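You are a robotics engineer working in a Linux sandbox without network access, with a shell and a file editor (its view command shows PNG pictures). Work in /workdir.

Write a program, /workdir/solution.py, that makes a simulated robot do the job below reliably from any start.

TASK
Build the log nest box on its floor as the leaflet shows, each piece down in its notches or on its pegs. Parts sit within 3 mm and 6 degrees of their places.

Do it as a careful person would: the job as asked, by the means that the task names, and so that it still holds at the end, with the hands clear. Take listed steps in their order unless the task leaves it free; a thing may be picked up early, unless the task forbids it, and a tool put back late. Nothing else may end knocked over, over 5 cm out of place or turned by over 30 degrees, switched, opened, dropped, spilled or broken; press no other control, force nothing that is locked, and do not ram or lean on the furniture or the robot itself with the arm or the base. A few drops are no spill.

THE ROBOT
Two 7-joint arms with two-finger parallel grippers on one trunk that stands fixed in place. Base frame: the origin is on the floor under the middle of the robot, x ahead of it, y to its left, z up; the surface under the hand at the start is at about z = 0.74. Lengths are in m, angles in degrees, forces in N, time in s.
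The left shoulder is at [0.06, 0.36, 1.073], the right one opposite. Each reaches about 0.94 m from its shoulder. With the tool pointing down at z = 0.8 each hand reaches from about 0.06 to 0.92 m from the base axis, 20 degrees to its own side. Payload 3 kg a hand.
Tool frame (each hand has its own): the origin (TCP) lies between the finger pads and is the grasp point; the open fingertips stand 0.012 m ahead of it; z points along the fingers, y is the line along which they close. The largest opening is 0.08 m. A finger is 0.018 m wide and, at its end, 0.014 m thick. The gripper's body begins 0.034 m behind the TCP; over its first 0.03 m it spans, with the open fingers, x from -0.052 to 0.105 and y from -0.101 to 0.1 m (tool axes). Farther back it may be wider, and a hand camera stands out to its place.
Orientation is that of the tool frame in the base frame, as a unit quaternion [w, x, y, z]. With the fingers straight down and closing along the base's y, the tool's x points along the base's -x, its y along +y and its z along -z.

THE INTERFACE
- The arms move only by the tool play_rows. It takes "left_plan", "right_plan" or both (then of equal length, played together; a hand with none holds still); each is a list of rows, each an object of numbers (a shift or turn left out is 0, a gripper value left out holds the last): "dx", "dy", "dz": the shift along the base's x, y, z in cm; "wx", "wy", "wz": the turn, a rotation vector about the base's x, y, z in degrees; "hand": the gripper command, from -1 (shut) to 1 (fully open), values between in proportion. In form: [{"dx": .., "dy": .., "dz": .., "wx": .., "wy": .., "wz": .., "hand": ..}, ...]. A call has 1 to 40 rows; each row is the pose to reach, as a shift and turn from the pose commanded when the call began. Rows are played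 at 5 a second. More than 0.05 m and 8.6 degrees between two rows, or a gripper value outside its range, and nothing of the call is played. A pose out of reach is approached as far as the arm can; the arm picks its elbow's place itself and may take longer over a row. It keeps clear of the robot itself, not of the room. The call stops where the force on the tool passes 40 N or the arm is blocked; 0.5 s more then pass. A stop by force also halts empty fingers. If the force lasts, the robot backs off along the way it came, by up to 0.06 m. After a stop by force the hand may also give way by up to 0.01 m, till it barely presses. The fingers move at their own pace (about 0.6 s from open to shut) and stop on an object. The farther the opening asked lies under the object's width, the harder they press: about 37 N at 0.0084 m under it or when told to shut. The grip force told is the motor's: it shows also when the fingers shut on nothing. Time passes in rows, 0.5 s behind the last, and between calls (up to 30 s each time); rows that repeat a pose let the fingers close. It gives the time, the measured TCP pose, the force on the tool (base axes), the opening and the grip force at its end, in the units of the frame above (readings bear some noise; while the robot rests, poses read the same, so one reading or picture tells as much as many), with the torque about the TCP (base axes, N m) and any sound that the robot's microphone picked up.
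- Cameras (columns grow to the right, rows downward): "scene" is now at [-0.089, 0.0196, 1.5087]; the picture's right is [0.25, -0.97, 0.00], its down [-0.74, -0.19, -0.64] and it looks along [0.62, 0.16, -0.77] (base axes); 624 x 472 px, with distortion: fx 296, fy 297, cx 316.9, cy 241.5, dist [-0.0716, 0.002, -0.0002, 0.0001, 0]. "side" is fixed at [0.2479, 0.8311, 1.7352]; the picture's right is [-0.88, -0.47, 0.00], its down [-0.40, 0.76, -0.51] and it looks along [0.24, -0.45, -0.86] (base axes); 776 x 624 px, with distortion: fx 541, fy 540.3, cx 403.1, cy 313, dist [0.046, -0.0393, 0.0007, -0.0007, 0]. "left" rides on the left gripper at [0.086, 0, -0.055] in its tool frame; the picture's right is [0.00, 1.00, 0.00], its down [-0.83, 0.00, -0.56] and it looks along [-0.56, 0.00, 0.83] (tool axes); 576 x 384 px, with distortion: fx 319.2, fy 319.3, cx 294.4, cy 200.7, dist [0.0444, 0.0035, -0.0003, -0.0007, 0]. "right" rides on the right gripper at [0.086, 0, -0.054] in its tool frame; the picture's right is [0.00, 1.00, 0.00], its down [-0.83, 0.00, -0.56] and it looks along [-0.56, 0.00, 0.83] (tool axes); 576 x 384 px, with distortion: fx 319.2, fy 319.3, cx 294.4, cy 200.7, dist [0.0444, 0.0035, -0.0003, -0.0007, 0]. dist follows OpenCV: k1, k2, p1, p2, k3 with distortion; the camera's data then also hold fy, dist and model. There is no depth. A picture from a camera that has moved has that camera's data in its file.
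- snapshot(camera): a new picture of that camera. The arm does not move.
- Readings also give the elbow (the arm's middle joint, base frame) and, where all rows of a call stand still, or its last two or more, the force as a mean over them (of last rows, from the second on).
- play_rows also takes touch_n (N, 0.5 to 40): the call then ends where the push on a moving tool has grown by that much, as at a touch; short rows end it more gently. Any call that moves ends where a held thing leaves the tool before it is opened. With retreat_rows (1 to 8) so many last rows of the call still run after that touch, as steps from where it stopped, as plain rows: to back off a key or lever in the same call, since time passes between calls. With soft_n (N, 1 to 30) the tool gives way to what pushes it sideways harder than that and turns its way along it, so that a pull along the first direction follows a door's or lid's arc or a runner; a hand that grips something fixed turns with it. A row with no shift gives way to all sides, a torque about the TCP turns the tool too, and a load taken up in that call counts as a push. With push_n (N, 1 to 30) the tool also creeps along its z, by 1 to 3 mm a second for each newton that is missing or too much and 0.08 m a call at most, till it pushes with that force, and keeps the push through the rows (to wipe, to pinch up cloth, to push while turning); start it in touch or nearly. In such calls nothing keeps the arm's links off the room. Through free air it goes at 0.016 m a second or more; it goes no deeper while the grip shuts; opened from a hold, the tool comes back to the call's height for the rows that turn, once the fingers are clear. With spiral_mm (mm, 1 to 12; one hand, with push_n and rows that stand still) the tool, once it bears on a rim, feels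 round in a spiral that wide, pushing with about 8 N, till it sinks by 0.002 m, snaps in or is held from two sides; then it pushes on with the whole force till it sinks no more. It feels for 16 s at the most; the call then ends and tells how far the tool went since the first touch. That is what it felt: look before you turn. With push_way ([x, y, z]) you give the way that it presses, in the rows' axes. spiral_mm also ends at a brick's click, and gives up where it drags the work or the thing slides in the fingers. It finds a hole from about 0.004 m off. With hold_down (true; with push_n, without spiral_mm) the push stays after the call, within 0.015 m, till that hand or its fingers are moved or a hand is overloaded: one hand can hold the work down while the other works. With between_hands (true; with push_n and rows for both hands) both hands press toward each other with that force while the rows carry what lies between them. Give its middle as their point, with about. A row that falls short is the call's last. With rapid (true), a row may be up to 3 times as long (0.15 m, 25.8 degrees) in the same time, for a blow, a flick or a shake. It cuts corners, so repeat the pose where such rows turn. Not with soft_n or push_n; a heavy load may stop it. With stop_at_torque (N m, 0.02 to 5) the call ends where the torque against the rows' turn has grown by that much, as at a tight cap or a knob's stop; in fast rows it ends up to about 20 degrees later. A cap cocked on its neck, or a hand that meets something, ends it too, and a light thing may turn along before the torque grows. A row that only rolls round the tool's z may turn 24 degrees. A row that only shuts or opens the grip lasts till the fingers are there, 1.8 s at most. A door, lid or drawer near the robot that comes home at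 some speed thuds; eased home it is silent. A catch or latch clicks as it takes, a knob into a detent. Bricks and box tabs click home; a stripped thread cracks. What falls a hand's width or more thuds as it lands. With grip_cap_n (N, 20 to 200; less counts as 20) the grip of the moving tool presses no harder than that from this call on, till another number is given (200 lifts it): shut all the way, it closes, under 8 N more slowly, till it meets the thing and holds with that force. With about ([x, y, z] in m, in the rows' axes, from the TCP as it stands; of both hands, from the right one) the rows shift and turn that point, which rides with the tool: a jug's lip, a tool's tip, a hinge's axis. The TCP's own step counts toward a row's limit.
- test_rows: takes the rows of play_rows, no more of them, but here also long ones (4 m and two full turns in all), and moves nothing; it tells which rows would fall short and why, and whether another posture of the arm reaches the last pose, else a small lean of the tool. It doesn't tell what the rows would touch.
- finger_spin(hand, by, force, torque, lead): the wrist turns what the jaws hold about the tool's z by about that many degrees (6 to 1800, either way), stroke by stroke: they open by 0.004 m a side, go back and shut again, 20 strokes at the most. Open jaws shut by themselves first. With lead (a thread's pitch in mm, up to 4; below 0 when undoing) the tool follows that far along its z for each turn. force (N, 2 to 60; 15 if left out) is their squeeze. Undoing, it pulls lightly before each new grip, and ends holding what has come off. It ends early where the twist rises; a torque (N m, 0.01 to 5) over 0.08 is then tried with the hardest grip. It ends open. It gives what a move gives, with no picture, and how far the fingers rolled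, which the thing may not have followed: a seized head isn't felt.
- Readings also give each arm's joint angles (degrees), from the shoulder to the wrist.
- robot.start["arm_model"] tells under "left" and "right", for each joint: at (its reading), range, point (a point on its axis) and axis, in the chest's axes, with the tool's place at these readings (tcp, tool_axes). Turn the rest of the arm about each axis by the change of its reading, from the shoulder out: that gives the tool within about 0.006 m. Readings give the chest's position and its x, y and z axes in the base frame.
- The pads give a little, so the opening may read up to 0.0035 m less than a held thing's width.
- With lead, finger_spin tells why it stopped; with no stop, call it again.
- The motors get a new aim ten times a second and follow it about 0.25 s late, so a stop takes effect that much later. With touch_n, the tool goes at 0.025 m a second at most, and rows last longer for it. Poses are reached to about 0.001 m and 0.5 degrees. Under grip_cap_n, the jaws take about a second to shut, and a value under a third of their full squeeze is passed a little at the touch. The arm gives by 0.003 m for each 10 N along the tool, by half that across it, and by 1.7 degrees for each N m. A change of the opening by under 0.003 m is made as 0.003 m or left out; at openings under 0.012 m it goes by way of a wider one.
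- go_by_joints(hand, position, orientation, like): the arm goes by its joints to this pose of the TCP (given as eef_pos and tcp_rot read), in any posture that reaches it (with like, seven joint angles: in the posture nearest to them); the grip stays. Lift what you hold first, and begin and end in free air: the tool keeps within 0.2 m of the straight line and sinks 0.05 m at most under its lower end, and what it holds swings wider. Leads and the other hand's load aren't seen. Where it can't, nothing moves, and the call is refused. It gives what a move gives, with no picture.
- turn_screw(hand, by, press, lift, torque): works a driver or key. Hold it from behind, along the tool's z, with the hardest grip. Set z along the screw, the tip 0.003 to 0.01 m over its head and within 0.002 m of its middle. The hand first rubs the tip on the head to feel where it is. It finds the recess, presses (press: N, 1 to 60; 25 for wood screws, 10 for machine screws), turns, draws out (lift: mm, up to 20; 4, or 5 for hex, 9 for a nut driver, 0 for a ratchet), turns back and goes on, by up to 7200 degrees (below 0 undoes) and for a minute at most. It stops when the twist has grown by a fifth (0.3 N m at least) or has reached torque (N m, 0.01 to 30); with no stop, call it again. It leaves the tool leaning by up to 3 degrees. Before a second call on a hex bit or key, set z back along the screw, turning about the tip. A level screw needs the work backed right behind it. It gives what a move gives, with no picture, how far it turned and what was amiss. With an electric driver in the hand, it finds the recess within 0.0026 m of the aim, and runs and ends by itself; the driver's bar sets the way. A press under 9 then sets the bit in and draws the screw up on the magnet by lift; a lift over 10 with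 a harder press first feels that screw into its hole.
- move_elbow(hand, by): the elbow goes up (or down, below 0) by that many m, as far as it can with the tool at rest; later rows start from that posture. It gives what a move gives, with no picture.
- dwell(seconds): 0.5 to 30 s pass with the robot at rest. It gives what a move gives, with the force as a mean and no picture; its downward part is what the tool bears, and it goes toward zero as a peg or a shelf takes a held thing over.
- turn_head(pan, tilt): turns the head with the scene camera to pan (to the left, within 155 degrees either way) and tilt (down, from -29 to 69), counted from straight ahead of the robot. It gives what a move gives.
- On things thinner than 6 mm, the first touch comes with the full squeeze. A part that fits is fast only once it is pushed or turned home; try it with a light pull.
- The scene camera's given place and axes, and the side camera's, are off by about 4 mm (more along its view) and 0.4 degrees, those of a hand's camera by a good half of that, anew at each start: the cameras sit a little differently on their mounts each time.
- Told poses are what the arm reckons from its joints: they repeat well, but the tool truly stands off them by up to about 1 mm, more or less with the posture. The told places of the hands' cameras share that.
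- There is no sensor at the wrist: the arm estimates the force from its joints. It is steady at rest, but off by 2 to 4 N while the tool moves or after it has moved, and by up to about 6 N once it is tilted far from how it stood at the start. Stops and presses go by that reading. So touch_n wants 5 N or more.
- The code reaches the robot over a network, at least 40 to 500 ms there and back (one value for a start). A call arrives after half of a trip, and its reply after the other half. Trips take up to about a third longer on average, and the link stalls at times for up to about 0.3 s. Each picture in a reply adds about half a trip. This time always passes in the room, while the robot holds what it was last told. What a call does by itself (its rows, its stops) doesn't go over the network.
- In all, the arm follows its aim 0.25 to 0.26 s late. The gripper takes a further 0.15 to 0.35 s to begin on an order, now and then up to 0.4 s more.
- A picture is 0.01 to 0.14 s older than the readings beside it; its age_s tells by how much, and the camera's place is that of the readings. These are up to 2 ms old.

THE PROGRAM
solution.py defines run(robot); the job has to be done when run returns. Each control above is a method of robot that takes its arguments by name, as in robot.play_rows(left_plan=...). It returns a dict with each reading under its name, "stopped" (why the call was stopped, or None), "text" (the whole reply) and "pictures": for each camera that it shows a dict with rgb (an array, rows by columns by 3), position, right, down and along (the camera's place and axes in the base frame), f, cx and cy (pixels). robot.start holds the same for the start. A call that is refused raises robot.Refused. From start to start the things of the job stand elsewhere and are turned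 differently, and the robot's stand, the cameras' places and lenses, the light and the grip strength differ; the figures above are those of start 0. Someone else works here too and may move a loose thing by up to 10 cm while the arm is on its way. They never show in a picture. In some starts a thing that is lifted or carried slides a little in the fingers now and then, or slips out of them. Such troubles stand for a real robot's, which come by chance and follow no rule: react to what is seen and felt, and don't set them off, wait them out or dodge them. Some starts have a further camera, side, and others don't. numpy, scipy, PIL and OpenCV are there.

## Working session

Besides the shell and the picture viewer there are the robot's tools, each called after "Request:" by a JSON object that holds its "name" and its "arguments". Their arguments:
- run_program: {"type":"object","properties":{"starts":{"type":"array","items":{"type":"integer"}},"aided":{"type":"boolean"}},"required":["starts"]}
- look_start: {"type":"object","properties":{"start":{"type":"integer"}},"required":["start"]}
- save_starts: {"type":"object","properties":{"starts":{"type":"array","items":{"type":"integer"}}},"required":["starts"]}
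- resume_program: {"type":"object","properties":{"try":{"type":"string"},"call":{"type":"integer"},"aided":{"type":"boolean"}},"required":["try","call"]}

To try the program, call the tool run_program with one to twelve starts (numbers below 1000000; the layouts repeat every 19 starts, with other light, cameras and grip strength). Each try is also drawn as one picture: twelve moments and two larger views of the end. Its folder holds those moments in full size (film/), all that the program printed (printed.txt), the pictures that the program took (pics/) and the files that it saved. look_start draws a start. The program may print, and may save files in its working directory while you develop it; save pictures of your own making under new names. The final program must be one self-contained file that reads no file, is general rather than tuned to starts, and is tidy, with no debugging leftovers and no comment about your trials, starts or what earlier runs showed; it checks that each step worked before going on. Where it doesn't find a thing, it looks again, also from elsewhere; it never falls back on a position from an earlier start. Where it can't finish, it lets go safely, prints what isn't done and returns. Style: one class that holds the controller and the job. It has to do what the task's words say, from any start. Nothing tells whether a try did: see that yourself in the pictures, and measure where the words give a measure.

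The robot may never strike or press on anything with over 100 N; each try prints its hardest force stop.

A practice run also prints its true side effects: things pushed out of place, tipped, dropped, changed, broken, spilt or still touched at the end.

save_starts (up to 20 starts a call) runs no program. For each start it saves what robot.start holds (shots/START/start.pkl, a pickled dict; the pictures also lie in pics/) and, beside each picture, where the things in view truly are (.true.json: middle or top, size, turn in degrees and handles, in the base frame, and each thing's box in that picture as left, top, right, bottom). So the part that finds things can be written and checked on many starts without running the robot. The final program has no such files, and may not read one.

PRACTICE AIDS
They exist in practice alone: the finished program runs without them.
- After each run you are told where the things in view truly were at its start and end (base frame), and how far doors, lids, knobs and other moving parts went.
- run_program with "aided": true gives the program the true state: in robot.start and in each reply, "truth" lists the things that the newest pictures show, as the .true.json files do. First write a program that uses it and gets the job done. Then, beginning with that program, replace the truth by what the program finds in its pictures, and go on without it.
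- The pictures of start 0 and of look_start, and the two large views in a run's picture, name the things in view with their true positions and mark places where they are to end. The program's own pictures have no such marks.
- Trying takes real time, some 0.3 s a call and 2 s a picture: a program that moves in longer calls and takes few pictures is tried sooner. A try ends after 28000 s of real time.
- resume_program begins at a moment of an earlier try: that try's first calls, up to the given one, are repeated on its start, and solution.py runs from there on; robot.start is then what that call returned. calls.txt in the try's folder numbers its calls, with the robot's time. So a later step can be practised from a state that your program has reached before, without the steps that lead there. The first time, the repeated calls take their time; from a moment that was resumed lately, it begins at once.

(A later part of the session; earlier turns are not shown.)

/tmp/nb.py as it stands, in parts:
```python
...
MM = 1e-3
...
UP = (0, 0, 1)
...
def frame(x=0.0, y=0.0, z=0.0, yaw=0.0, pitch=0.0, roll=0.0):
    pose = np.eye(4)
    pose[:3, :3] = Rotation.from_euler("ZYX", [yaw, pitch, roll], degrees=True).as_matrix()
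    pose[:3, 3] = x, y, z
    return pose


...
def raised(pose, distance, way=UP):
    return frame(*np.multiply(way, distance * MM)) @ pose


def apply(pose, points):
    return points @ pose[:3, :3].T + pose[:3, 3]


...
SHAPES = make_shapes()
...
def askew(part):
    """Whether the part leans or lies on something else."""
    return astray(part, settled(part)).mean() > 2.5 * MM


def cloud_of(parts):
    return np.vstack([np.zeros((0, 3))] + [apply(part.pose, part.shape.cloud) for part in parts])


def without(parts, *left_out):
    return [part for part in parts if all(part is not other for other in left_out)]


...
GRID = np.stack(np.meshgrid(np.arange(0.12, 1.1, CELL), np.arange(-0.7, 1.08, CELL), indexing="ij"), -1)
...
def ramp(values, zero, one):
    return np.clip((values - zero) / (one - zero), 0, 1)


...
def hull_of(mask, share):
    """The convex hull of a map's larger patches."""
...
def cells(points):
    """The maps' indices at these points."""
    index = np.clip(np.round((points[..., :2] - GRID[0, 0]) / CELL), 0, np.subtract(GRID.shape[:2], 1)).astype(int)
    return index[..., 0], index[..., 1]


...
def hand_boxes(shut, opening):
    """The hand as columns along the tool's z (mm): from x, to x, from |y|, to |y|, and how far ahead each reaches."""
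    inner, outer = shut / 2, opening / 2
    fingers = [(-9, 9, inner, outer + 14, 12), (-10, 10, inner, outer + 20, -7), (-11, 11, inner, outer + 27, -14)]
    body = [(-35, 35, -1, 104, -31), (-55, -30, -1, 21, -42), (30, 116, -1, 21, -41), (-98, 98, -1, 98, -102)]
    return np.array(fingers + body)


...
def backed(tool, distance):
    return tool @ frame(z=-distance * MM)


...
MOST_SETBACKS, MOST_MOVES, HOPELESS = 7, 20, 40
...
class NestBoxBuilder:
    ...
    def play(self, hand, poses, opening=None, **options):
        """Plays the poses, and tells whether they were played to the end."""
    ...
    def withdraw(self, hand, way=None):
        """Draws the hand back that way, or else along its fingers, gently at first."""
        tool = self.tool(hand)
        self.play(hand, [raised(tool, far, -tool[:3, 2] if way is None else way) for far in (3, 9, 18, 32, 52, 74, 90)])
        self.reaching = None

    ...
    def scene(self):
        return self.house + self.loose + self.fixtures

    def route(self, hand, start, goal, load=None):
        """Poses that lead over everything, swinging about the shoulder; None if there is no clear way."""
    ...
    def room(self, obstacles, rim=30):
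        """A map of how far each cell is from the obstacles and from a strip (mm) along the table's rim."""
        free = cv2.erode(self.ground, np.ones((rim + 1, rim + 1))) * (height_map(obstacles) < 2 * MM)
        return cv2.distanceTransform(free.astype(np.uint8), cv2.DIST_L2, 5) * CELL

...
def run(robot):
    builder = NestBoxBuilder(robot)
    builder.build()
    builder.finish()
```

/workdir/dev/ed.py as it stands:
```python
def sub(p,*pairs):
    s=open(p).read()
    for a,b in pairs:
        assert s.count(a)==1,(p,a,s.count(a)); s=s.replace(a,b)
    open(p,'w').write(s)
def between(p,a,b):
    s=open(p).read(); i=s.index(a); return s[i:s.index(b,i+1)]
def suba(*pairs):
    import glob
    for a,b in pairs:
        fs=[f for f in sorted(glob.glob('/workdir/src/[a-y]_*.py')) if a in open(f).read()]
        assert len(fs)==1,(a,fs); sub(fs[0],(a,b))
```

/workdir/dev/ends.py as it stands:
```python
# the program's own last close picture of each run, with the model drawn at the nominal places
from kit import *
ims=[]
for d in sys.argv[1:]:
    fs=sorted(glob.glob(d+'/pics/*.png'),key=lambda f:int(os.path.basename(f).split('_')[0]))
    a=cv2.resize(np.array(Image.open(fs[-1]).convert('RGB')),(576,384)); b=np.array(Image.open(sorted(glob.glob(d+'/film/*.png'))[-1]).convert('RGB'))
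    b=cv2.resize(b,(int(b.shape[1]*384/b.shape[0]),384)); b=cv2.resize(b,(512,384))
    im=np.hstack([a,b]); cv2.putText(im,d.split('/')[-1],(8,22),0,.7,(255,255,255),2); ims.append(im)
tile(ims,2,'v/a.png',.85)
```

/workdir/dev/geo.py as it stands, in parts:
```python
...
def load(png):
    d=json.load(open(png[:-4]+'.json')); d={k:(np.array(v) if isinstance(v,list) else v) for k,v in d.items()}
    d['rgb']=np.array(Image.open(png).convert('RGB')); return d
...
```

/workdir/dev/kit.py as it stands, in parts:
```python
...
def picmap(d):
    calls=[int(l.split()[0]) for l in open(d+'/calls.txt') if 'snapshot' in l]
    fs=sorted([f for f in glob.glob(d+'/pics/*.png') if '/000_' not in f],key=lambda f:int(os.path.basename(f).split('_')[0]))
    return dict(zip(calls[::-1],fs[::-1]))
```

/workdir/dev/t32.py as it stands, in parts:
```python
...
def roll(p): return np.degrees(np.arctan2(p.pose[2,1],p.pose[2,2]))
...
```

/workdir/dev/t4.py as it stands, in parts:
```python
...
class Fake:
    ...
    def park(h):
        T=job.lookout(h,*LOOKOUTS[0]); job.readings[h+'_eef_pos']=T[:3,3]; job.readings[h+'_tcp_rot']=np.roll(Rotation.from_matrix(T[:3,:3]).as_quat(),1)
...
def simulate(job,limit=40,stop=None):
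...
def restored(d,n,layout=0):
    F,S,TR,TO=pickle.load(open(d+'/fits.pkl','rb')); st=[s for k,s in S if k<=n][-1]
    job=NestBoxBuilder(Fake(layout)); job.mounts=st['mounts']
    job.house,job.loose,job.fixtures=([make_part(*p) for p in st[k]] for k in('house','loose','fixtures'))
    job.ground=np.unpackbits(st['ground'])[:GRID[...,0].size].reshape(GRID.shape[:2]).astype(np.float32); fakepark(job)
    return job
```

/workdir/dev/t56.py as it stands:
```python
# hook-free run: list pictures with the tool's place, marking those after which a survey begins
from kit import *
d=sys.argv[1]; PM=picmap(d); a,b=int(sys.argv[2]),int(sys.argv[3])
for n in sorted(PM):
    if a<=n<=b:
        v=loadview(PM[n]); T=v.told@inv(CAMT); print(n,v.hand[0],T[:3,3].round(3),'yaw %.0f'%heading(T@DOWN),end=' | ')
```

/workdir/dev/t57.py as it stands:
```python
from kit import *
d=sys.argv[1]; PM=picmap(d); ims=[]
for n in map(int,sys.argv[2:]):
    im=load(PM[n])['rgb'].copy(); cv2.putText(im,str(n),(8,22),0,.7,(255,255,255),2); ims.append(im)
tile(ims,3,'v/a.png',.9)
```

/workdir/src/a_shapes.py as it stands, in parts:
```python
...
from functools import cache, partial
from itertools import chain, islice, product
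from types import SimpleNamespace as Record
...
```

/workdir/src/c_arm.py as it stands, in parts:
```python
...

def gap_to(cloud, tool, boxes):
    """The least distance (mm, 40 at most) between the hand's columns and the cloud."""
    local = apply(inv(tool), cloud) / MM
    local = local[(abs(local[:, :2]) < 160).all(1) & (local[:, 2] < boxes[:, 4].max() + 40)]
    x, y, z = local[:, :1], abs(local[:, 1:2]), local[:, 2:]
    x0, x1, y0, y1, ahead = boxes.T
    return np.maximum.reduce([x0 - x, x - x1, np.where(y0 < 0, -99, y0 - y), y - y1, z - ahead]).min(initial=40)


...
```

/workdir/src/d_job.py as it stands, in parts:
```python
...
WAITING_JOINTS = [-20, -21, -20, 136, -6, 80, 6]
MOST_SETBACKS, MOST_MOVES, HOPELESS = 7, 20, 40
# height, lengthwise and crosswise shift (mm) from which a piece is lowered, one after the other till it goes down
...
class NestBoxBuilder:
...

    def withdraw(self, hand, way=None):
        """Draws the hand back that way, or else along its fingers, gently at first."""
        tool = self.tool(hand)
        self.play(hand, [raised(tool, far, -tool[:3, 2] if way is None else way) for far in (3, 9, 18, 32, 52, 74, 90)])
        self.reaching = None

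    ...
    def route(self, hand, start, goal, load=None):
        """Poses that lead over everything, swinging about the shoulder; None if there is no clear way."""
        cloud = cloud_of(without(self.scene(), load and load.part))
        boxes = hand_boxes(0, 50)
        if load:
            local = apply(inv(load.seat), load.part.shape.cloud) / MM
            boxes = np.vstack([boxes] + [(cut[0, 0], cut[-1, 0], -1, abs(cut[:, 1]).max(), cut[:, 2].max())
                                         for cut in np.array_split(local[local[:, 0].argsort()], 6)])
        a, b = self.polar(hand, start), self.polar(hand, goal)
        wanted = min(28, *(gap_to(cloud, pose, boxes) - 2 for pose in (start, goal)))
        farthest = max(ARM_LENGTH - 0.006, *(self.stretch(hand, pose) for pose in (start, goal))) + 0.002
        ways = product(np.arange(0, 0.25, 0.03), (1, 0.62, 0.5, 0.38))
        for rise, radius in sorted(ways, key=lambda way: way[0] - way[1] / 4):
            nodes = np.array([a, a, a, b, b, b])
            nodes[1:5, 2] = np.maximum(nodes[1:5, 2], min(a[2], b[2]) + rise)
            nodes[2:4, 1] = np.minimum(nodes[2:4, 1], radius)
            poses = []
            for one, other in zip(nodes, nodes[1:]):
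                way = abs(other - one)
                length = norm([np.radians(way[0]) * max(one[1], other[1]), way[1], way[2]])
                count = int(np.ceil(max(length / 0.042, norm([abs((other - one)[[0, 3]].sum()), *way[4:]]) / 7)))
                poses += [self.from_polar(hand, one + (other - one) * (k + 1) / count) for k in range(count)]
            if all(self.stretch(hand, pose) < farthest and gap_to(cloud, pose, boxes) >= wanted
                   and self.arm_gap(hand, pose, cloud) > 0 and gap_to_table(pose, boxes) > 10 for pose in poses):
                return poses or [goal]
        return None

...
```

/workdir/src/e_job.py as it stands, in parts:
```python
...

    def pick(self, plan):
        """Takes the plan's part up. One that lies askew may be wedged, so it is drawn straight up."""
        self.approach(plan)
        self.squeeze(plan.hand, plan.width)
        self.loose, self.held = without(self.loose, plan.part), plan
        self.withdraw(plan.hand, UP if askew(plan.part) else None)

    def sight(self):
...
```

```bash
cd /workdir; python dev/t56.py runs/062_start179 112 141; echo; sed -n 118,130p runs/062_start179/calls.txt | tr '\n' ';'; python - <<'E'
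import sys; sys.path.insert(0,'dev')
from kit import *
PM=picmap('runs/062_start179'); ns=[n for n in sorted(PM) if 116<n<135]; print(ns)
import subprocess; subprocess.run(['python','dev/t57.py','runs/062_start179']+[str(n) for n in ns[-5:]]+['160'])
E
```

```text
112 l [0.586 0.231 0.818] yaw 6 | 116 l [0.587 0.23  0.887] yaw 6 | 119 l [0.429 0.532 0.846] yaw 99 | 127 l [0.344 0.614 1.08 ] yaw 42 | 129 l [0.442 0.359 1.08 ] yaw -0 | 131 l [0.339 0.072 1.079] yaw -46 | 133 l [ 0.617 -0.015  1.079] yaw -34 | 135 l [0.717 0.22  1.08 ] yaw -12 | 137 l [0.721 0.476 1.08 ] yaw 10 | 139 l [0.629 0.714 1.08 ] yaw 32 | 
118 257.9 s play_rows;119 258.1 s snapshot;120 262.7 s play_rows;121 264.1 s play_rows;122 265.8 s play_rows;123 268.1 s play_rows;124 269.8 s play_rows;125 272.0 s play_rows;126 274.7 s play_rows;127 274.9 s snapshot;128 277.3 s play_rows;129 277.5 s snapshot;130 280.0 s play_rows;[119, 127, 129, 131, 133]
```

View /workdir/v/a.png

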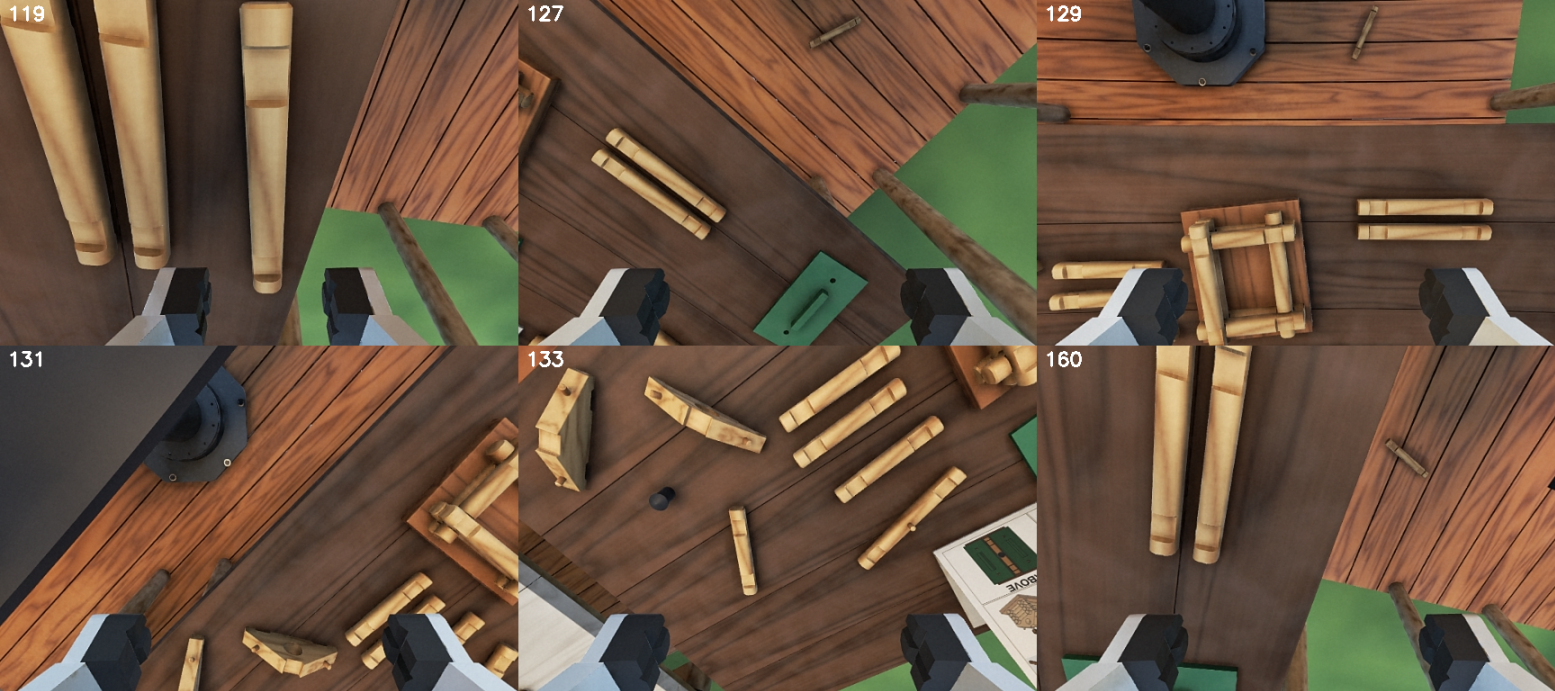

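```bash
cd /workdir; cat > dev/t58.py <<'E'
# scatter of slipped parts (where found against where the hand was), and how near the rim the parts lie at the start
from kit import *
import re
out=[]; rims=[]
for d in sys.argv[1:]:
    try: F,S,TR,TO=pickle.load(open(d+'/fits.pkl','rb'))
    except Exception: continue
    if not S or 'ground' not in S[0][1]: continue
    g=np.unpackbits(S[0][1]['ground'])[:GRID[...,0].size].reshape(GRID.shape[:2])
    hull=hull_of(g>0,0); room=cv2.distanceTransform(np.pad(hull,1).astype(np.uint8),cv2.DIST_L2,5)[1:-1,1:-1]*2
    rims.append([room[cells(apply(p,(SHAPES[k].low+SHAPES[k].high)/2))] for k,p in S[0][1]['loose']])
    for m in re.finditer(r'^\[(\d+).*PRINT Piece (\d+): the (.*) left the fingers',open(d+'/log.txt').read(),re.M):
        n=int(m[1]); t=np.array(TO[max(k for k in TO if k<=n)][1])
        a=[s for k,s in S if k<=n][-1]; b=[s for k,s in S if k>n]
        if not b: continue
        old=[p for k,p in a['loose'] if k==m[3]]; new=[p for k,p in b[0]['loose'] if k==m[3]]
        if len(new)<len(old): out.append((999,m[3],t[2].round(2),int(room[cells(t)]),d[5:])); continue
        own=min(range(len(old)),key=lambda i:norm(old[i][:2,3]-t[:2])); rest=[p for i,p in enumerate(old) if i!=own]
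        p=max(new,key=lambda p:min([norm((p-q)[:2,3]) for q in rest]+[9]))
        out.append((int(norm(p[:2,3]-t[:2])*1e3),m[3],t[2].round(2),int(room[cells(t)]),d[5:]))
out.sort(); print(len(out),np.percentile([o[0] for o in out],[25,50,75,90,95]))
for o in out[-8:]: print(o[0],o[1],o[2],'rim',o[3],o[4])
r=np.concatenate(rims); print('parts per run nearer the rim than',{x:round((r<x).sum()/len(rims),2) for x in (30,45,60,80,100)})
E
python dev/t58.py runs/04[2-7]_* runs/05[345]_*; sed -n 1,60p dev/t4.py
```

```text
64 [10.   18.   39.5  68.4  85.85]
67 short log 0.8 rim 218 043_start90
69 short log 0.77 rim 122 053_start131
76 long log 0.85 rim 264 042_start89
85 long log 0.82 rim 170 046_start107
86 long log 0.86 rim 256 054_start151
110 long log 0.85 rim 176 046_start107
138 short log 0.83 rim 328 046_start116
215 long log 0.83 rim 304 046_start106
parts per run nearer the rim than {30: np.float64(0.09), 45: np.float64(0.59), 60: np.float64(1.53), 80: np.float64(2.14), 100: np.float64(2.46)}
# offline: identification on saved overviews, then the planner with a fake robot
from kit import *
class Fake:
    Refused=KeyError
    def __init__(s,st): s.start=pickle.load(open(f'shots/{st}/start.pkl','rb'))
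    def test_rows(s,**k): return {}
def fakepark(job):
    def park(h):
        T=job.lookout(h,*LOOKOUTS[0]); job.readings[h+'_eef_pos']=T[:3,3]; job.readings[h+'_tcp_rot']=np.roll(Rotation.from_matrix(T[:3,:3]).as_quat(),1)
    job.park=park; park('left'); park('right')
def surveyed(s):
    f=f'/tmp/sw{s}.pkl'; job=NestBoxBuilder(Fake(s))
    if not os.path.exists(f):
        d=[d for d in (f'runs/{r}_start{s}' for r in('007','010','011','009','014','015')) if len(glob.glob(d+'/pics/*.png'))>16][0]
        views=[loadview(f) for f in sorted(glob.glob(d+'/pics/*.png')) if '000_' not in f][:14]
        for v in views: v.colours=colours(v)
        job.overview=lambda:views; job.close_views=lambda *a:[]; t=time.time()
        job.survey()
        pickle.dump(([(p.kind,p.pose) for p in job.scene()],job.ground),open(f,'wb'))
        print('likeness',np.sort([p.likeness for p in job.loose])[:4].round(2),'%.0fs'%(time.time()-t))
    P,job.ground=pickle.load(open(f,'rb')); P=[make_part(*p) for p in P]; job.house,job.loose,job.fixtures=P[:1],P[1:-1],P[-1:]
    fakepark(job)
    return job
def simulate(job,limit=40,stop=None):
    out=[]
    while len(job.house)<=len(STEPS) and len(out)<limit:
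        try: plan=job.plan_next()
        except RuntimeError as e: out.append('FAIL %s'%e); break
        p=plan.part; e=Rotation.from_matrix((plan.grip@DOWN)[:3,:3]).as_euler('XYZ',degrees=True); a=plan.act.__name__
        out.append('%s%s %s c%.1f o%d%s'%('' if a=='build_in' else a.upper()+'(%.2f,%.2f) '%tuple(plan.goal[:2,3]),plan.hand[0],p.kind[:5],plan.cost,plan.opening,' r%dp%d'%(round(e[0]),round(e[1])) if abs(e).max()>1 else ''))
        if a=='build_in':
            job.loose=without(job.loose,p); job.house=job.house_at(job.house[0].pose,len(job.house))
            if stop and stop(job): break
        elif a=='shove': p.pose=plan.goal
        elif a=='hand_over':
            o=other_than(plan.hand); SECOND_GRIP=second_grip(p); out[-1]+=' x%d'%(plan.grip[0,3]*1e3); T=plan.goal@SECOND_GRIP; job.readings[o+'_eef_pos']=T[:3,3]; job.readings[o+'_tcp_rot']=np.roll(Rotation.from_matrix(T[:3,:3]).as_quat(),1)
            job.loose=without(job.loose,p); job.held=changed(plan,hand=o,grip=SECOND_GRIP,seat=SECOND_GRIP,width=22)
            def set_down(q): p.pose=q.goal; job.loose.append(p); job.held=None; out.append('put %.2f %.2f c%.1f'%(*q.goal[:2,3],q.cost)); job.park(o)
            job.set_down=set_down
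            try: job.put_away()
            except RuntimeError as e: out.append('FAIL %s'%e); break
            del job.set_down
        else: p.pose=plan.goal
    return out
if __name__=='__main__':
  for s in map(int,sys.argv[1:]):
    job=surveyed(s); print('==',s,dict(Counter(p.kind for p in job.loose))); t0=time.time()
    print('; '.join(simulate(job)),'| t %.0f'%(time.time()-t0),flush=True)
def restored(d,n,layout=0):
    F,S,TR,TO=pickle.load(open(d+'/fits.pkl','rb')); st=[s for k,s in S if k<=n][-1]
    job=NestBoxBuilder(Fake(layout)); job.mounts=st['mounts']
    job.house,job.loose,job.fixtures=([make_part(*p) for p in st[k]] for k in('house','loose','fixtures'))
    job.ground=np.unpackbits(st['ground'])[:GRID[...,0].size].reshape(GRID.shape[:2]).astype(np.float32); fakepark(job)
    return job
```

```bash
cd /workdir; rm -rf src_056; cp -r src src_056; python - <<'E'
import sys; sys.path.insert(0,'dev')
from ed import *
suba(('''def gap_to(cloud, tool, boxes):''','''def load_boxes(load):
    """A held part as columns of the same kind."""
    local = apply(inv(load.seat), load.part.shape.cloud) / MM
    cuts = np.array_split(local[local[:, 0].argsort()], 6)
    return np.array([(cut[0, 0], cut[-1, 0], -1, abs(cut[:, 1]).max(), cut[:, 2].max()) for cut in cuts])


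def gap_to(cloud, tool, boxes):'''),
('''        boxes = hand_boxes(0, 50)
        if load:
            local = apply(inv(load.seat), load.part.shape.cloud) / MM
            boxes = np.vstack([boxes] + [(cut[0, 0], cut[-1, 0], -1, abs(cut[:, 1]).max(), cut[:, 2].max())
                                         for cut in np.array_split(local[local[:, 0].argsort()], 6)])
''','''        boxes = np.vstack([hand_boxes(0, 50), *(load_boxes(load) if load else ())])
'''),
('''    def withdraw(self, hand, way=None):
        """Draws the hand back that way, or else along its fingers, gently at first."""
        tool = self.tool(hand)
        self.play(hand, [raised(tool, far, -tool[:3, 2] if way is None else way) for far in (3, 9, 18, 32, 52, 74, 90)])
''','''    def withdraw(self, hand, way=None, drift=0):
        """Draws the hand back that way, or else along its fingers, gently at first."""
        tool = self.tool(hand)
        path = np.outer(BACKING * MM, -tool[:3, 2] if way is None else way) + drift
        self.play(hand, [frame(*shift) @ tool for shift in path])
'''),
('''MOST_SETBACKS, MOST_MOVES''','''BACKING = np.array([3, 9, 18, 32, 52, 74, 90])
MOST_SETBACKS, MOST_MOVES'''),
('''    def pick(self, plan):
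''','''    def drift_inwards(self, plan):
        """Level shifts that lead a part away from the table's rim while it is lifted, as far as there is room."""
        tool, cloud, rim = self.tool(plan.hand), cloud_of(self.scene()), self.room([], 0)
        boxes = np.vstack([hand_boxes(0, plan.width), load_boxes(plan)])
        path = np.outer(BACKING * MM, -tool[:3, 2])
        lifted, wanted = cloud_of([plan.part]).mean(0) + path[-1], min(6, gap_to(cloud, tool, boxes) - 1)
        shifts = [frame(yaw=yaw)[:3, 0] * length for length in (0, 0.02, 0.04, 0.06) for yaw in range(0, 360, 30)]
        shifts.sort(key=lambda shift: 0.3 * norm(shift) - min(rim[cells(lifted + shift)], 0.1))
        for shift, heights in product(takewhile(norm, shifts), ((9, 52), (18, 74), (32, 90))):
            drift = np.outer(ramp(BACKING, *heights), shift)
            steps = np.linspace((path + drift)[:-1], (path + drift)[1:], 4).reshape(-1, 3)
            if all(gap_to(cloud, frame(*step) @ tool, boxes) > wanted for step in steps):
                return drift
        return 0

    def pick(self, plan):
'''),
('''        self.withdraw(plan.hand, UP if askew(plan.part) else None)
''','''        if askew(plan.part):
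            self.withdraw(plan.hand, UP)
        else:
            self.withdraw(plan.hand, drift=self.drift_inwards(plan))
'''),
("from itertools import chain, islice, product","from itertools import chain, islice, product, takewhile"))
E
cat > dev/t59.py <<'E'
# logged plans replayed offline: the inward drift, and how near the rim the carrying route comes
from t4 import *
import re
def put(job,h,T): job.readings[h+'_eef_pos']=T[:3,3]; job.readings[h+'_tcp_rot']=np.roll(Rotation.from_matrix(T[:3,:3]).as_quat(),1)
for d in sys.argv[1:]:
    S=pickle.load(open(d+'/fits.pkl','rb'))[1]; job=restored(d,S[0][0]); rim=job.room([],0); out=[]; real=job.plan_next
    hull=cv2.distanceTransform(np.pad(hull_of(job.ground>0,0),1).astype(np.uint8),cv2.DIST_L2,5)[1:-1,1:-1]*2
    def pn():
        plan=real(); h=plan.hand; loose=job.loose; plan.part.pose=plan.start; job.loose=without(loose,plan.part); T=plan.start@plan.grip; put(job,h,T)
        t=time.time(); dr=job.drift_inwards(plan); t=time.time()-t; sh=np.zeros(3)+(dr[-1] if np.ndim(dr) else 0)
        mid=(plan.part.shape.low+plan.part.shape.high)/2; at=lambda T:hull[cells(apply(T@inv(plan.grip),mid))]
        L=frame(*sh)@backed(T,90); G=raised(plan.goal@plan.grip,70,plan.up); R=job.route(h,L,G,plan)
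        lo=min(map(at,R)) if R else -1
        if norm(sh) or lo<90: out.append('%s %d>%d%s r%d'%(plan.part.kind[:2],at(T),at(L),'@%d'%BACKING[np.flatnonzero(norm(dr,axis=1))[0]] if norm(sh) else '',lo)+(' %.1fs'%t if t>.5 else ''))
        job.loose=loose; job.park(h); return plan
    job.plan_next=pn; r=simulate(job); print(d[-3:],len(r),'; '.join(out),[x for x in r if 'FAIL' in x] or '',flush=True)
E
(python dev/t59.py runs/055_start15[3-9] runs/055_start16* > /tmp/m1.txt 2>&1 &); python dev/t59.py runs/054_start14[4-9] runs/054_start15* > /tmp/m2.txt 2>&1; sleep 60; cat /tmp/m1.txt /tmp/m2.txt
```

```text
153 21 lo 66>100@18 r112; sh 62>102@18 r128; ga 208>208 r34 
154 22 lo 52>112@18 r126; sh 42>102@32 r134; lo 298>338@18 r194; ch 32>92@18 r92 
155 21 lo 44>104@32 r114; sh 50>110@18 r140; ga 78>98@18 r124; ga 200>182 r56 
156 20 sh 66>106@18 r130; lo 58>96@18 r108 
157 21 lo 48>108@18 r118; sh 68>108@18 r134; sh 300>320@18 r106; ga 62>102@18 r102; ch 24>84@18 r102 
158 21 lo 50>102@18 r114 
159 21 sh 46>106@18 r106; lo 40>100@18 r100; lo 292>332@18 r354; ro 248>268 r82 
160 23 sh 52>112@18 r130; lo 52>112@18 r122; ga 82>102@18 r122; ri 294>314@18 r224; ro 304>314@32 r214 
161 20 sh 36>96@18 r122; lo 50>110@18 r122; lo 264>304@18 r168 
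162 21 lo 54>94@18 r104; sh 38>98@18 r126; lo 284>304@18 r304; ro 302>311@52 r204 
144 20 sh 66>100@18 r104; sh 20>80@18 r80; lo 44>104@18 r98; lo 248>236@18 r98; ro 172>202 r42; ch 92>112@18 r112 
145 21 lo 60>100@18 r108; sh 48>108@18 r136; lo 306>346@18 r274 
146 22 lo 70>110@18 r120; sh 84>100@18 r118; sh 68>108@18 r108; lo 264>310@18 r316 
147 20 lo 50>110@32 r126; lo 108>108 r78; sh 54>114@32 r110; lo 306>304 r78; lo 208>208 r78; lo 158>144 r78; ri 331>359@18 r124; ro 200>168 r24 
148 21 lo 48>100@18 r118; sh 56>96@18 r124; lo 256>288@18 r166 
149 20 lo 50>110@18 r124; sh 42>102@18 r114; ch 46>106@18 r126 
150 20 lo 46>106@18 r106; sh 64>104@18 r104; ro 318>318 r14 
151 25 lo 64>104@18 r114; sh 68>108@18 r118; sh 294>352@18 r290; sh 290>322@18 r230; ga 276>276 r72 
152 21 sh 88>108@18 r120; sh 294>312@18 r152; lo 288>308@18 r220; lo 42>104@18 r104 
```

```bash
cd /workdir && cmp solution.py final_056.py && echo same && ls runs | tail -30 && wc -l solution.py src/*.py && python dev/ends.py runs/062_*
```

```text
same
055_start157
055_start158
055_start159
055_start160
055_start161
055_start162
056_start163
056_start164
056_start165
056_start166
056_start167
056_start168
056_start169
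056_start170
056_start171
056_start172
056_start173
056_start174
057_start172
058_start173
059_start168
060_start167
061_start170
062_start175
062_start176
062_start177
062_start178
062_start179
062_start180
062_start181
  1641 solution.py
   272 src/a_shapes.py
   426 src/b_vision.py
   133 src/c_arm.py
   233 src/d_job.py
   600 src/e_job.py
   146 src/z_dev.py
  3451 total
```

View /workdir/v/a.png

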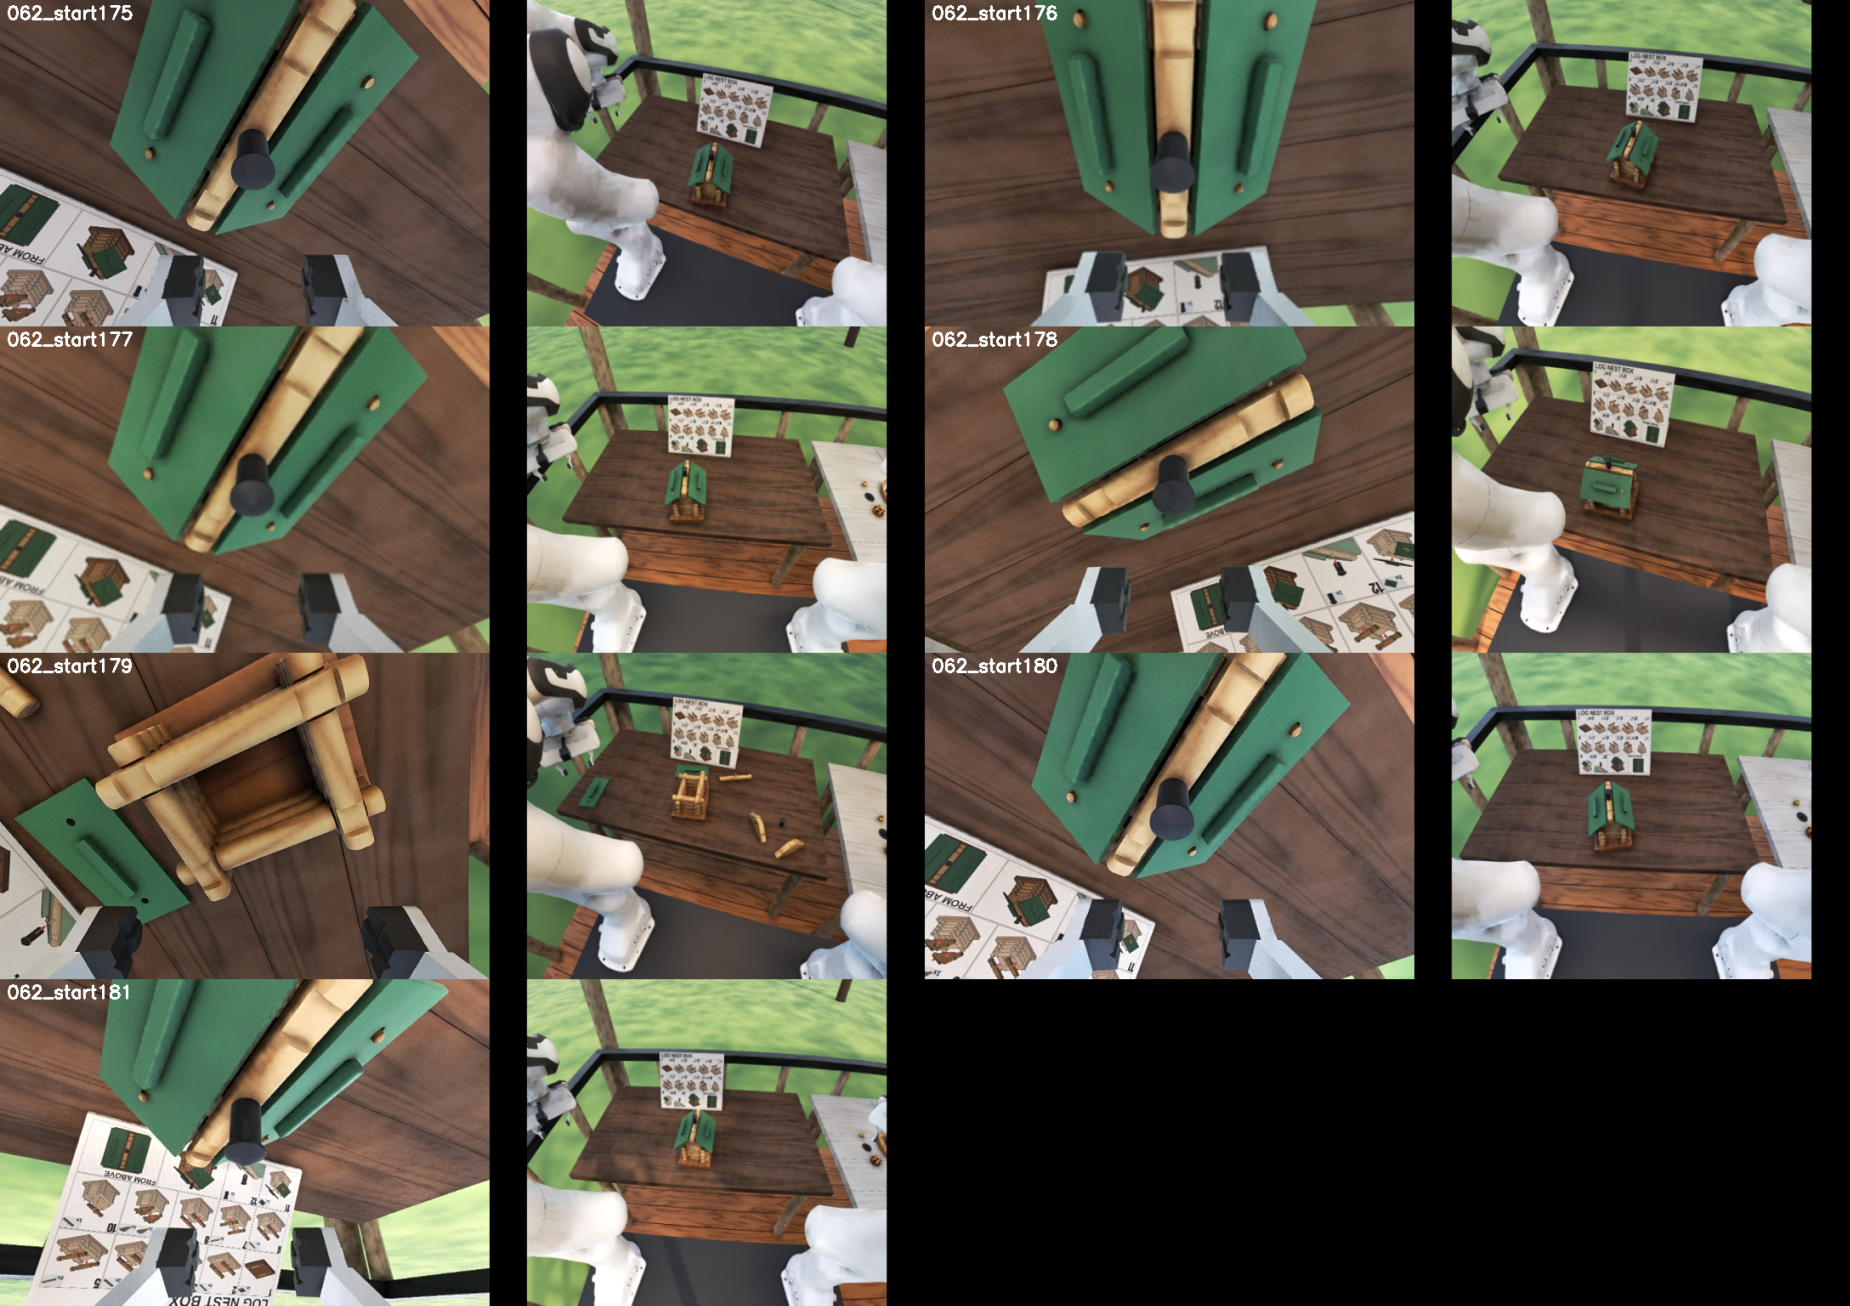

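```bash
cd /workdir && cat src/d_job.py
```

```text
# ---------------------------------------------------------------- the controller and the job

# outward bearing, radius and lean of the hand for the overview; it also waits at the first
LOOKOUTS = ((42, 0.38, 16), (0, 0.38, 24), (-46, 0.4, 20), (-34, 0.67, 8), (-12, 0.67, 8), (10, 0.67, 8), (32, 0.67, 8))
WAITING_JOINTS = [-20, -21, -20, 136, -6, 80, 6]
BACKING = np.array([3, 9, 18, 32, 52, 74, 90])
MOST_SETBACKS, MOST_MOVES, HOPELESS = 7, 20, 40
# height, lengthwise and crosswise shift (mm) from which a piece is lowered, one after the other till it goes down
ATTEMPTS = ((22, 0, 0), (32, 0, 0), (28, 2.5, 0), (32, -2.5, 0), (28, 0, 1.5), (32, 0, -1.5), (28, 5, 0), (32, -5, 0))
# kind: between which heights (mm) over its place a piece that has stopped is pressed, with what turns (degrees) and how
WIGGLE, STILL = (0, 0, 0, 1, 1.5, 1.5, 0, -1.5, -1.5, -1, 0, 0), (0,) * 9
PRESSES = {
    **dict.fromkeys(LOGS, [(2, 5, WIGGLE, {"push_n": 8})]),
    "gable": [(1.1, 5, WIGGLE, {"push_n": 8})],
    "chimney": [(7, 18, STILL, {"push_n": 9}), (7, 18, STILL, {"push_n": 9, "spiral_mm": 3})],
}
ON_TABLE = spread(8, 8, 0.4, 0.05, 0.05, 4)
ANYHOW = spread(8, 8, 6, 15, 5, 5)
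HOUSE = spread(2, 2, 0.6, 0.08, 0.08, 0.7)
IN_PLACE = spread(2, 2, 3, 2, 2, 1.5)
PLAY = spread(1, 1, 0.01, 0.001, 0.001, 0.5)


def leeway(part):
    """How far a loose part may be from where it was last seen."""
    return IN_PLACE if askew(part) else np.kron(np.eye(2), abs(lie_of(part)[:3, :3].T)) @ ON_TABLE


class NestBoxBuilder:
    """Finds the parts, and builds them up piece by piece. What goes amiss raises a RuntimeError and is tried anew."""

    def __init__(self, robot):
        self.robot = robot
        self.readings = robot.start
        self.troubles = (RuntimeError, ValueError, robot.Refused)
        arms = robot.start["arm_model"]
        self.shoulders = {h: np.add(robot.start["chest position"], arms[h]["point"][0]) for h in HANDS}
        self.wrist_middles = {h: np.mean(arms[h]["range"][6]) * np.sign(arms[h]["axis"][6][2]) for h in HANDS}
        self.mounts = {hand: np.eye(4) for hand in HANDS}
        self.calibrated = False
        self.house = []
        self.strays = []
        self.aim = np.eye(4)
        self.loose = []
        self.fixtures = []
        self.ground = None
        self.held = None
        self.reaching = None
        self.mishaps = []
        self.setbacks = 0

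    # ------------------------------------------------------------ moving

    def tool(self, hand):
        pose = frame(*self.readings[hand + "_eef_pos"])
        pose[:3, :3] = Rotation.from_quat(np.roll(self.readings[hand + "_tcp_rot"], -1)).as_matrix()
        return pose

    def width(self, hand):
        return self.readings[hand + "_width"] / MM

    def polar(self, hand, tool):
        """A tool pose seen from the shoulder: bearing, radius, height, twist against the bearing, and two leans."""
        x, y, _ = tool[:3, 3] - self.shoulders[hand]
        bearing, middle = np.degrees(np.arctan2(y, x)), self.wrist_middles[hand]
        turned = tool @ DOWN
        yaw = np.degrees(np.arctan2(turned[1, 0] - turned[0, 1], turned[0, 0] + turned[1, 1]))
        lean = np.degrees(untwist(frame(yaw=-yaw) @ turned)[3:5])
        turn = (yaw - bearing - middle + 180) % 360 - 180 + middle
        return np.array([bearing, np.hypot(x, y), tool[2, 3], turn, *lean])

    def from_polar(self, hand, polar):
        bearing, radius, z, yaw, *lean = polar
        return (frame(*self.shoulders[hand][:2], z, bearing) @ frame(radius, yaw=yaw)
                @ twist(np.r_[0, 0, 0, np.radians(lean), 0]) @ DOWN)

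    def stretch(self, hand, tool):
        """How far the wrist has to be from the shoulder."""
        x, y, z = apply(inv(tool), self.shoulders[hand])
        return np.hypot(np.hypot(x, y) - WRIST_ASIDE, z + WRIST_BACK)

    def strain(self, hand, tool):
        """How awkward a pose is for the arm; infinite out of reach."""
        stretch = self.stretch(hand, tool)
        if not 0.2 < stretch < ARM_LENGTH - 0.004:
            return np.inf
        yaw, *lean = self.polar(hand, tool)[3:]
        if abs(yaw - self.wrist_middles[hand]) > 152 + norm(lean) / 3:
            return np.inf
        return 0.03 / (ARM_LENGTH - stretch) + max(0.25 - stretch, 0) * 80 + (yaw / 130) ** 2

    def arm_gap(self, hand, tool, cloud):
        """The least distance (mm) from the cloud to the forearm, which keeps above the wrist's line to the shoulder."""
        wrist = apply(tool, np.array([0, 0, -WRIST_BACK]))
        arm, tall = self.shoulders[hand] - wrist, cloud[cloud[:, 2] > wrist[2] - 0.13] - wrist
        return norm(tall - np.outer(np.clip(tall @ arm / (arm @ arm), 0, 1), arm), axis=1).min(initial=1) / MM - 80

    def rows(self, hand, poses, opening=None):
        start, rows, last = self.tool(hand), [], np.zeros(3)
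        for pose in poses:
            turn = Rotation.from_matrix(pose[:3, :3] @ start[:3, :3].T).as_rotvec(degrees=True)
            last = min(turn, turn * (1 - 360 / max(norm(turn), 1e-9)), key=lambda way: norm(way - last))
            row = dict(zip(("dx", "dy", "dz", "wx", "wy", "wz"), np.r_[(pose - start)[:3, 3] * 100, last].tolist()))
            rows.append(row if opening is None else {**row, "hand": float(np.clip(opening / 40 - 1, -1, 1))})
        return {hand + "_plan": rows}

    def play(self, hand, poses, opening=None, **options):
        """Plays the poses, and tells whether they were played to the end."""
        poses = [*poses, poses[-1]]
        for chunk in np.array_split(poses, -(-len(poses) // 40)):
            self.readings = self.robot.play_rows(**self.rows(hand, chunk, opening), **options)
            if self.held and self.width(self.held.hand) < self.held.width - 6:
                kind, self.held = self.held.part.kind, None
                raise RuntimeError(f"the {kind} left the fingers")
            if self.readings["stopped"]:
                return False
        return True

    def move(self, hand, goal):
        """Moves straight to the goal, by touch if that lies lower, and makes up once for what it falls short."""
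        for _ in range(2):
            start = self.tool(hand)
            length, angle = apart(start, goal)
            count = int(max(length / 0.03, angle / 6)) + 1
            way = untwist(inv(start) @ goal)
            guard = {"touch_n": 8} if start[2, 3] - goal[2, 3] > 0.02 else {}
            if not self.play(hand, [start @ twist(way * (k + 1) / count) for k in range(count)], **guard):
                break
            if apart(self.tool(hand), goal)[0] < 3 * MM:
                return
        raise RuntimeError(f"the {hand} hand did not get where it should")

    def withdraw(self, hand, way=None, drift=0):
        """Draws the hand back that way, or else along its fingers, gently at first."""
        tool = self.tool(hand)
        path = np.outer(BACKING * MM, -tool[:3, 2] if way is None else way) + drift
        self.play(hand, [frame(*shift) @ tool for shift in path])
        self.reaching = None

    def set_fingers(self, hand, opening):
        return self.play(hand, [self.tool(hand)] * 2, opening)

    def scene(self):
        return self.house + self.loose + self.fixtures

    def route(self, hand, start, goal, load=None):
        """Poses that lead over everything, swinging about the shoulder; None if there is no clear way."""
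        cloud = cloud_of(without(self.scene(), load and load.part))
        boxes = np.vstack([hand_boxes(0, 50), *(load_boxes(load) if load else ())])
        a, b = self.polar(hand, start), self.polar(hand, goal)
        wanted = min(28, *(gap_to(cloud, pose, boxes) - 2 for pose in (start, goal)))
        farthest = max(ARM_LENGTH - 0.006, *(self.stretch(hand, pose) for pose in (start, goal))) + 0.002
        ways = product(np.arange(0, 0.25, 0.03), (1, 0.62, 0.5, 0.38))
        for rise, radius in sorted(ways, key=lambda way: way[0] - way[1] / 4):
            nodes = np.array([a, a, a, b, b, b])
            nodes[1:5, 2] = np.maximum(nodes[1:5, 2], min(a[2], b[2]) + rise)
            nodes[2:4, 1] = np.minimum(nodes[2:4, 1], radius)
            poses = []
            for one, other in zip(nodes, nodes[1:]):
                way = abs(other - one)
                length = norm([np.radians(way[0]) * max(one[1], other[1]), way[1], way[2]])
                count = int(np.ceil(max(length / 0.042, norm([abs((other - one)[[0, 3]].sum()), *way[4:]]) / 7)))
                poses += [self.from_polar(hand, one + (other - one) * (k + 1) / count) for k in range(count)]
            if all(self.stretch(hand, pose) < farthest and gap_to(cloud, pose, boxes) >= wanted
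                   and self.arm_gap(hand, pose, cloud) > 0 and gap_to_table(pose, boxes) > 10 for pose in poses):
                return poses or [goal]
        return None

    def travel(self, hand, goal, opening=None, exact=True):
        load = self.held if self.held and self.held.hand == hand else None
        poses = self.route(hand, self.tool(hand), goal, load)
        if poses is None:
            raise RuntimeError(f"no clear way for the {hand} hand")
        if not self.play(hand, poses, None if load else opening):
            raise RuntimeError(f"the {hand} hand was stopped on its way ({self.readings['stopped']})")
        if exact and apart(self.tool(hand), goal)[0] > 3 * MM:
            self.move(hand, goal)

    def wound_up(self, hand):
        """Whether the shoulder's first and third joints have turned against each other."""
        joints = self.readings[hand + "_joint angles"]
        return abs(joints[0] - joints[2]) > 45

    def lookout(self, hand, bearing, radius, lean):
        return self.from_polar(hand, (bearing * np.sign(self.shoulders[hand][1]), radius, TABLE + 0.34, 0, 0, lean))

    def park(self, hand):
        """Takes the hand out of the way, and unwinds the arm there if it can."""
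        goal = self.lookout(hand, *LOOKOUTS[0])
        if apart(self.tool(hand), goal)[0] > 0.01:
            self.travel(hand, goal, 80, exact=False)
        if self.wound_up(hand):
            orientation = np.roll(Rotation.from_matrix(goal[:3, :3]).as_quat(), 1).tolist()
            with suppress(self.robot.Refused):
                self.readings = self.robot.go_by_joints(hand=hand, position=goal[:3, 3].tolist(),
                                                        orientation=orientation, like=WAITING_JOINTS)

    # ------------------------------------------------------------ looking

    def look(self, hand):
        picture = self.robot.snapshot(camera=hand)["pictures"][hand]
        view = make_view(picture, hand, self.tool(hand), self.width(hand) * MM)
        view.pose = view.told @ self.mounts[hand]
        return view

    def look_from(self, hand, poses):
        self.park(other_than(hand))
        views = []
        for pose in poses:
            self.travel(hand, pose, 80, exact=False)
            views.append(self.look(hand))
            views[-1].colours = colours(views[-1])
        return views

    def overview(self):
        """Pictures of the whole table from both hands; after repeated setbacks they are taken from elsewhere."""
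        sway = 6 * (max(self.setbacks - 1, 0) % 3)
        places = [(bearing - sway, radius, lean) for bearing, radius, lean in LOOKOUTS]
        return [view for hand in HANDS for view in self.look_from(hand, [self.lookout(hand, *at) for at in places])]

    def nearer_hand(self, spot):
        return min(HANDS, key=lambda hand: norm(self.shoulders[hand] - spot))

    def close_views(self, hand, spot, back=0.0):
        """Pictures from two sides, and so far back, of a spot or of the nearest one that the hand can get over."""
        bearing, radius = self.polar(hand, frame(*spot[:2]))[:2]
        height, cloud = cloud_of(self.house)[:, 2].max() + 0.12 + back, cloud_of(self.scene())
        over = self.from_polar(hand, (bearing, np.clip(radius, 0.36, 0.68), height, 0, 0, 0))[:3, 3]
        poses = [frame(*over, bearing + yaw) @ frame(-back, pitch=8) @ DOWN for yaw in (-80, 80)]
        return self.look_from(hand, [pose for pose in poses if self.berth(hand, pose, 80, cloud)[0] < 3])
```

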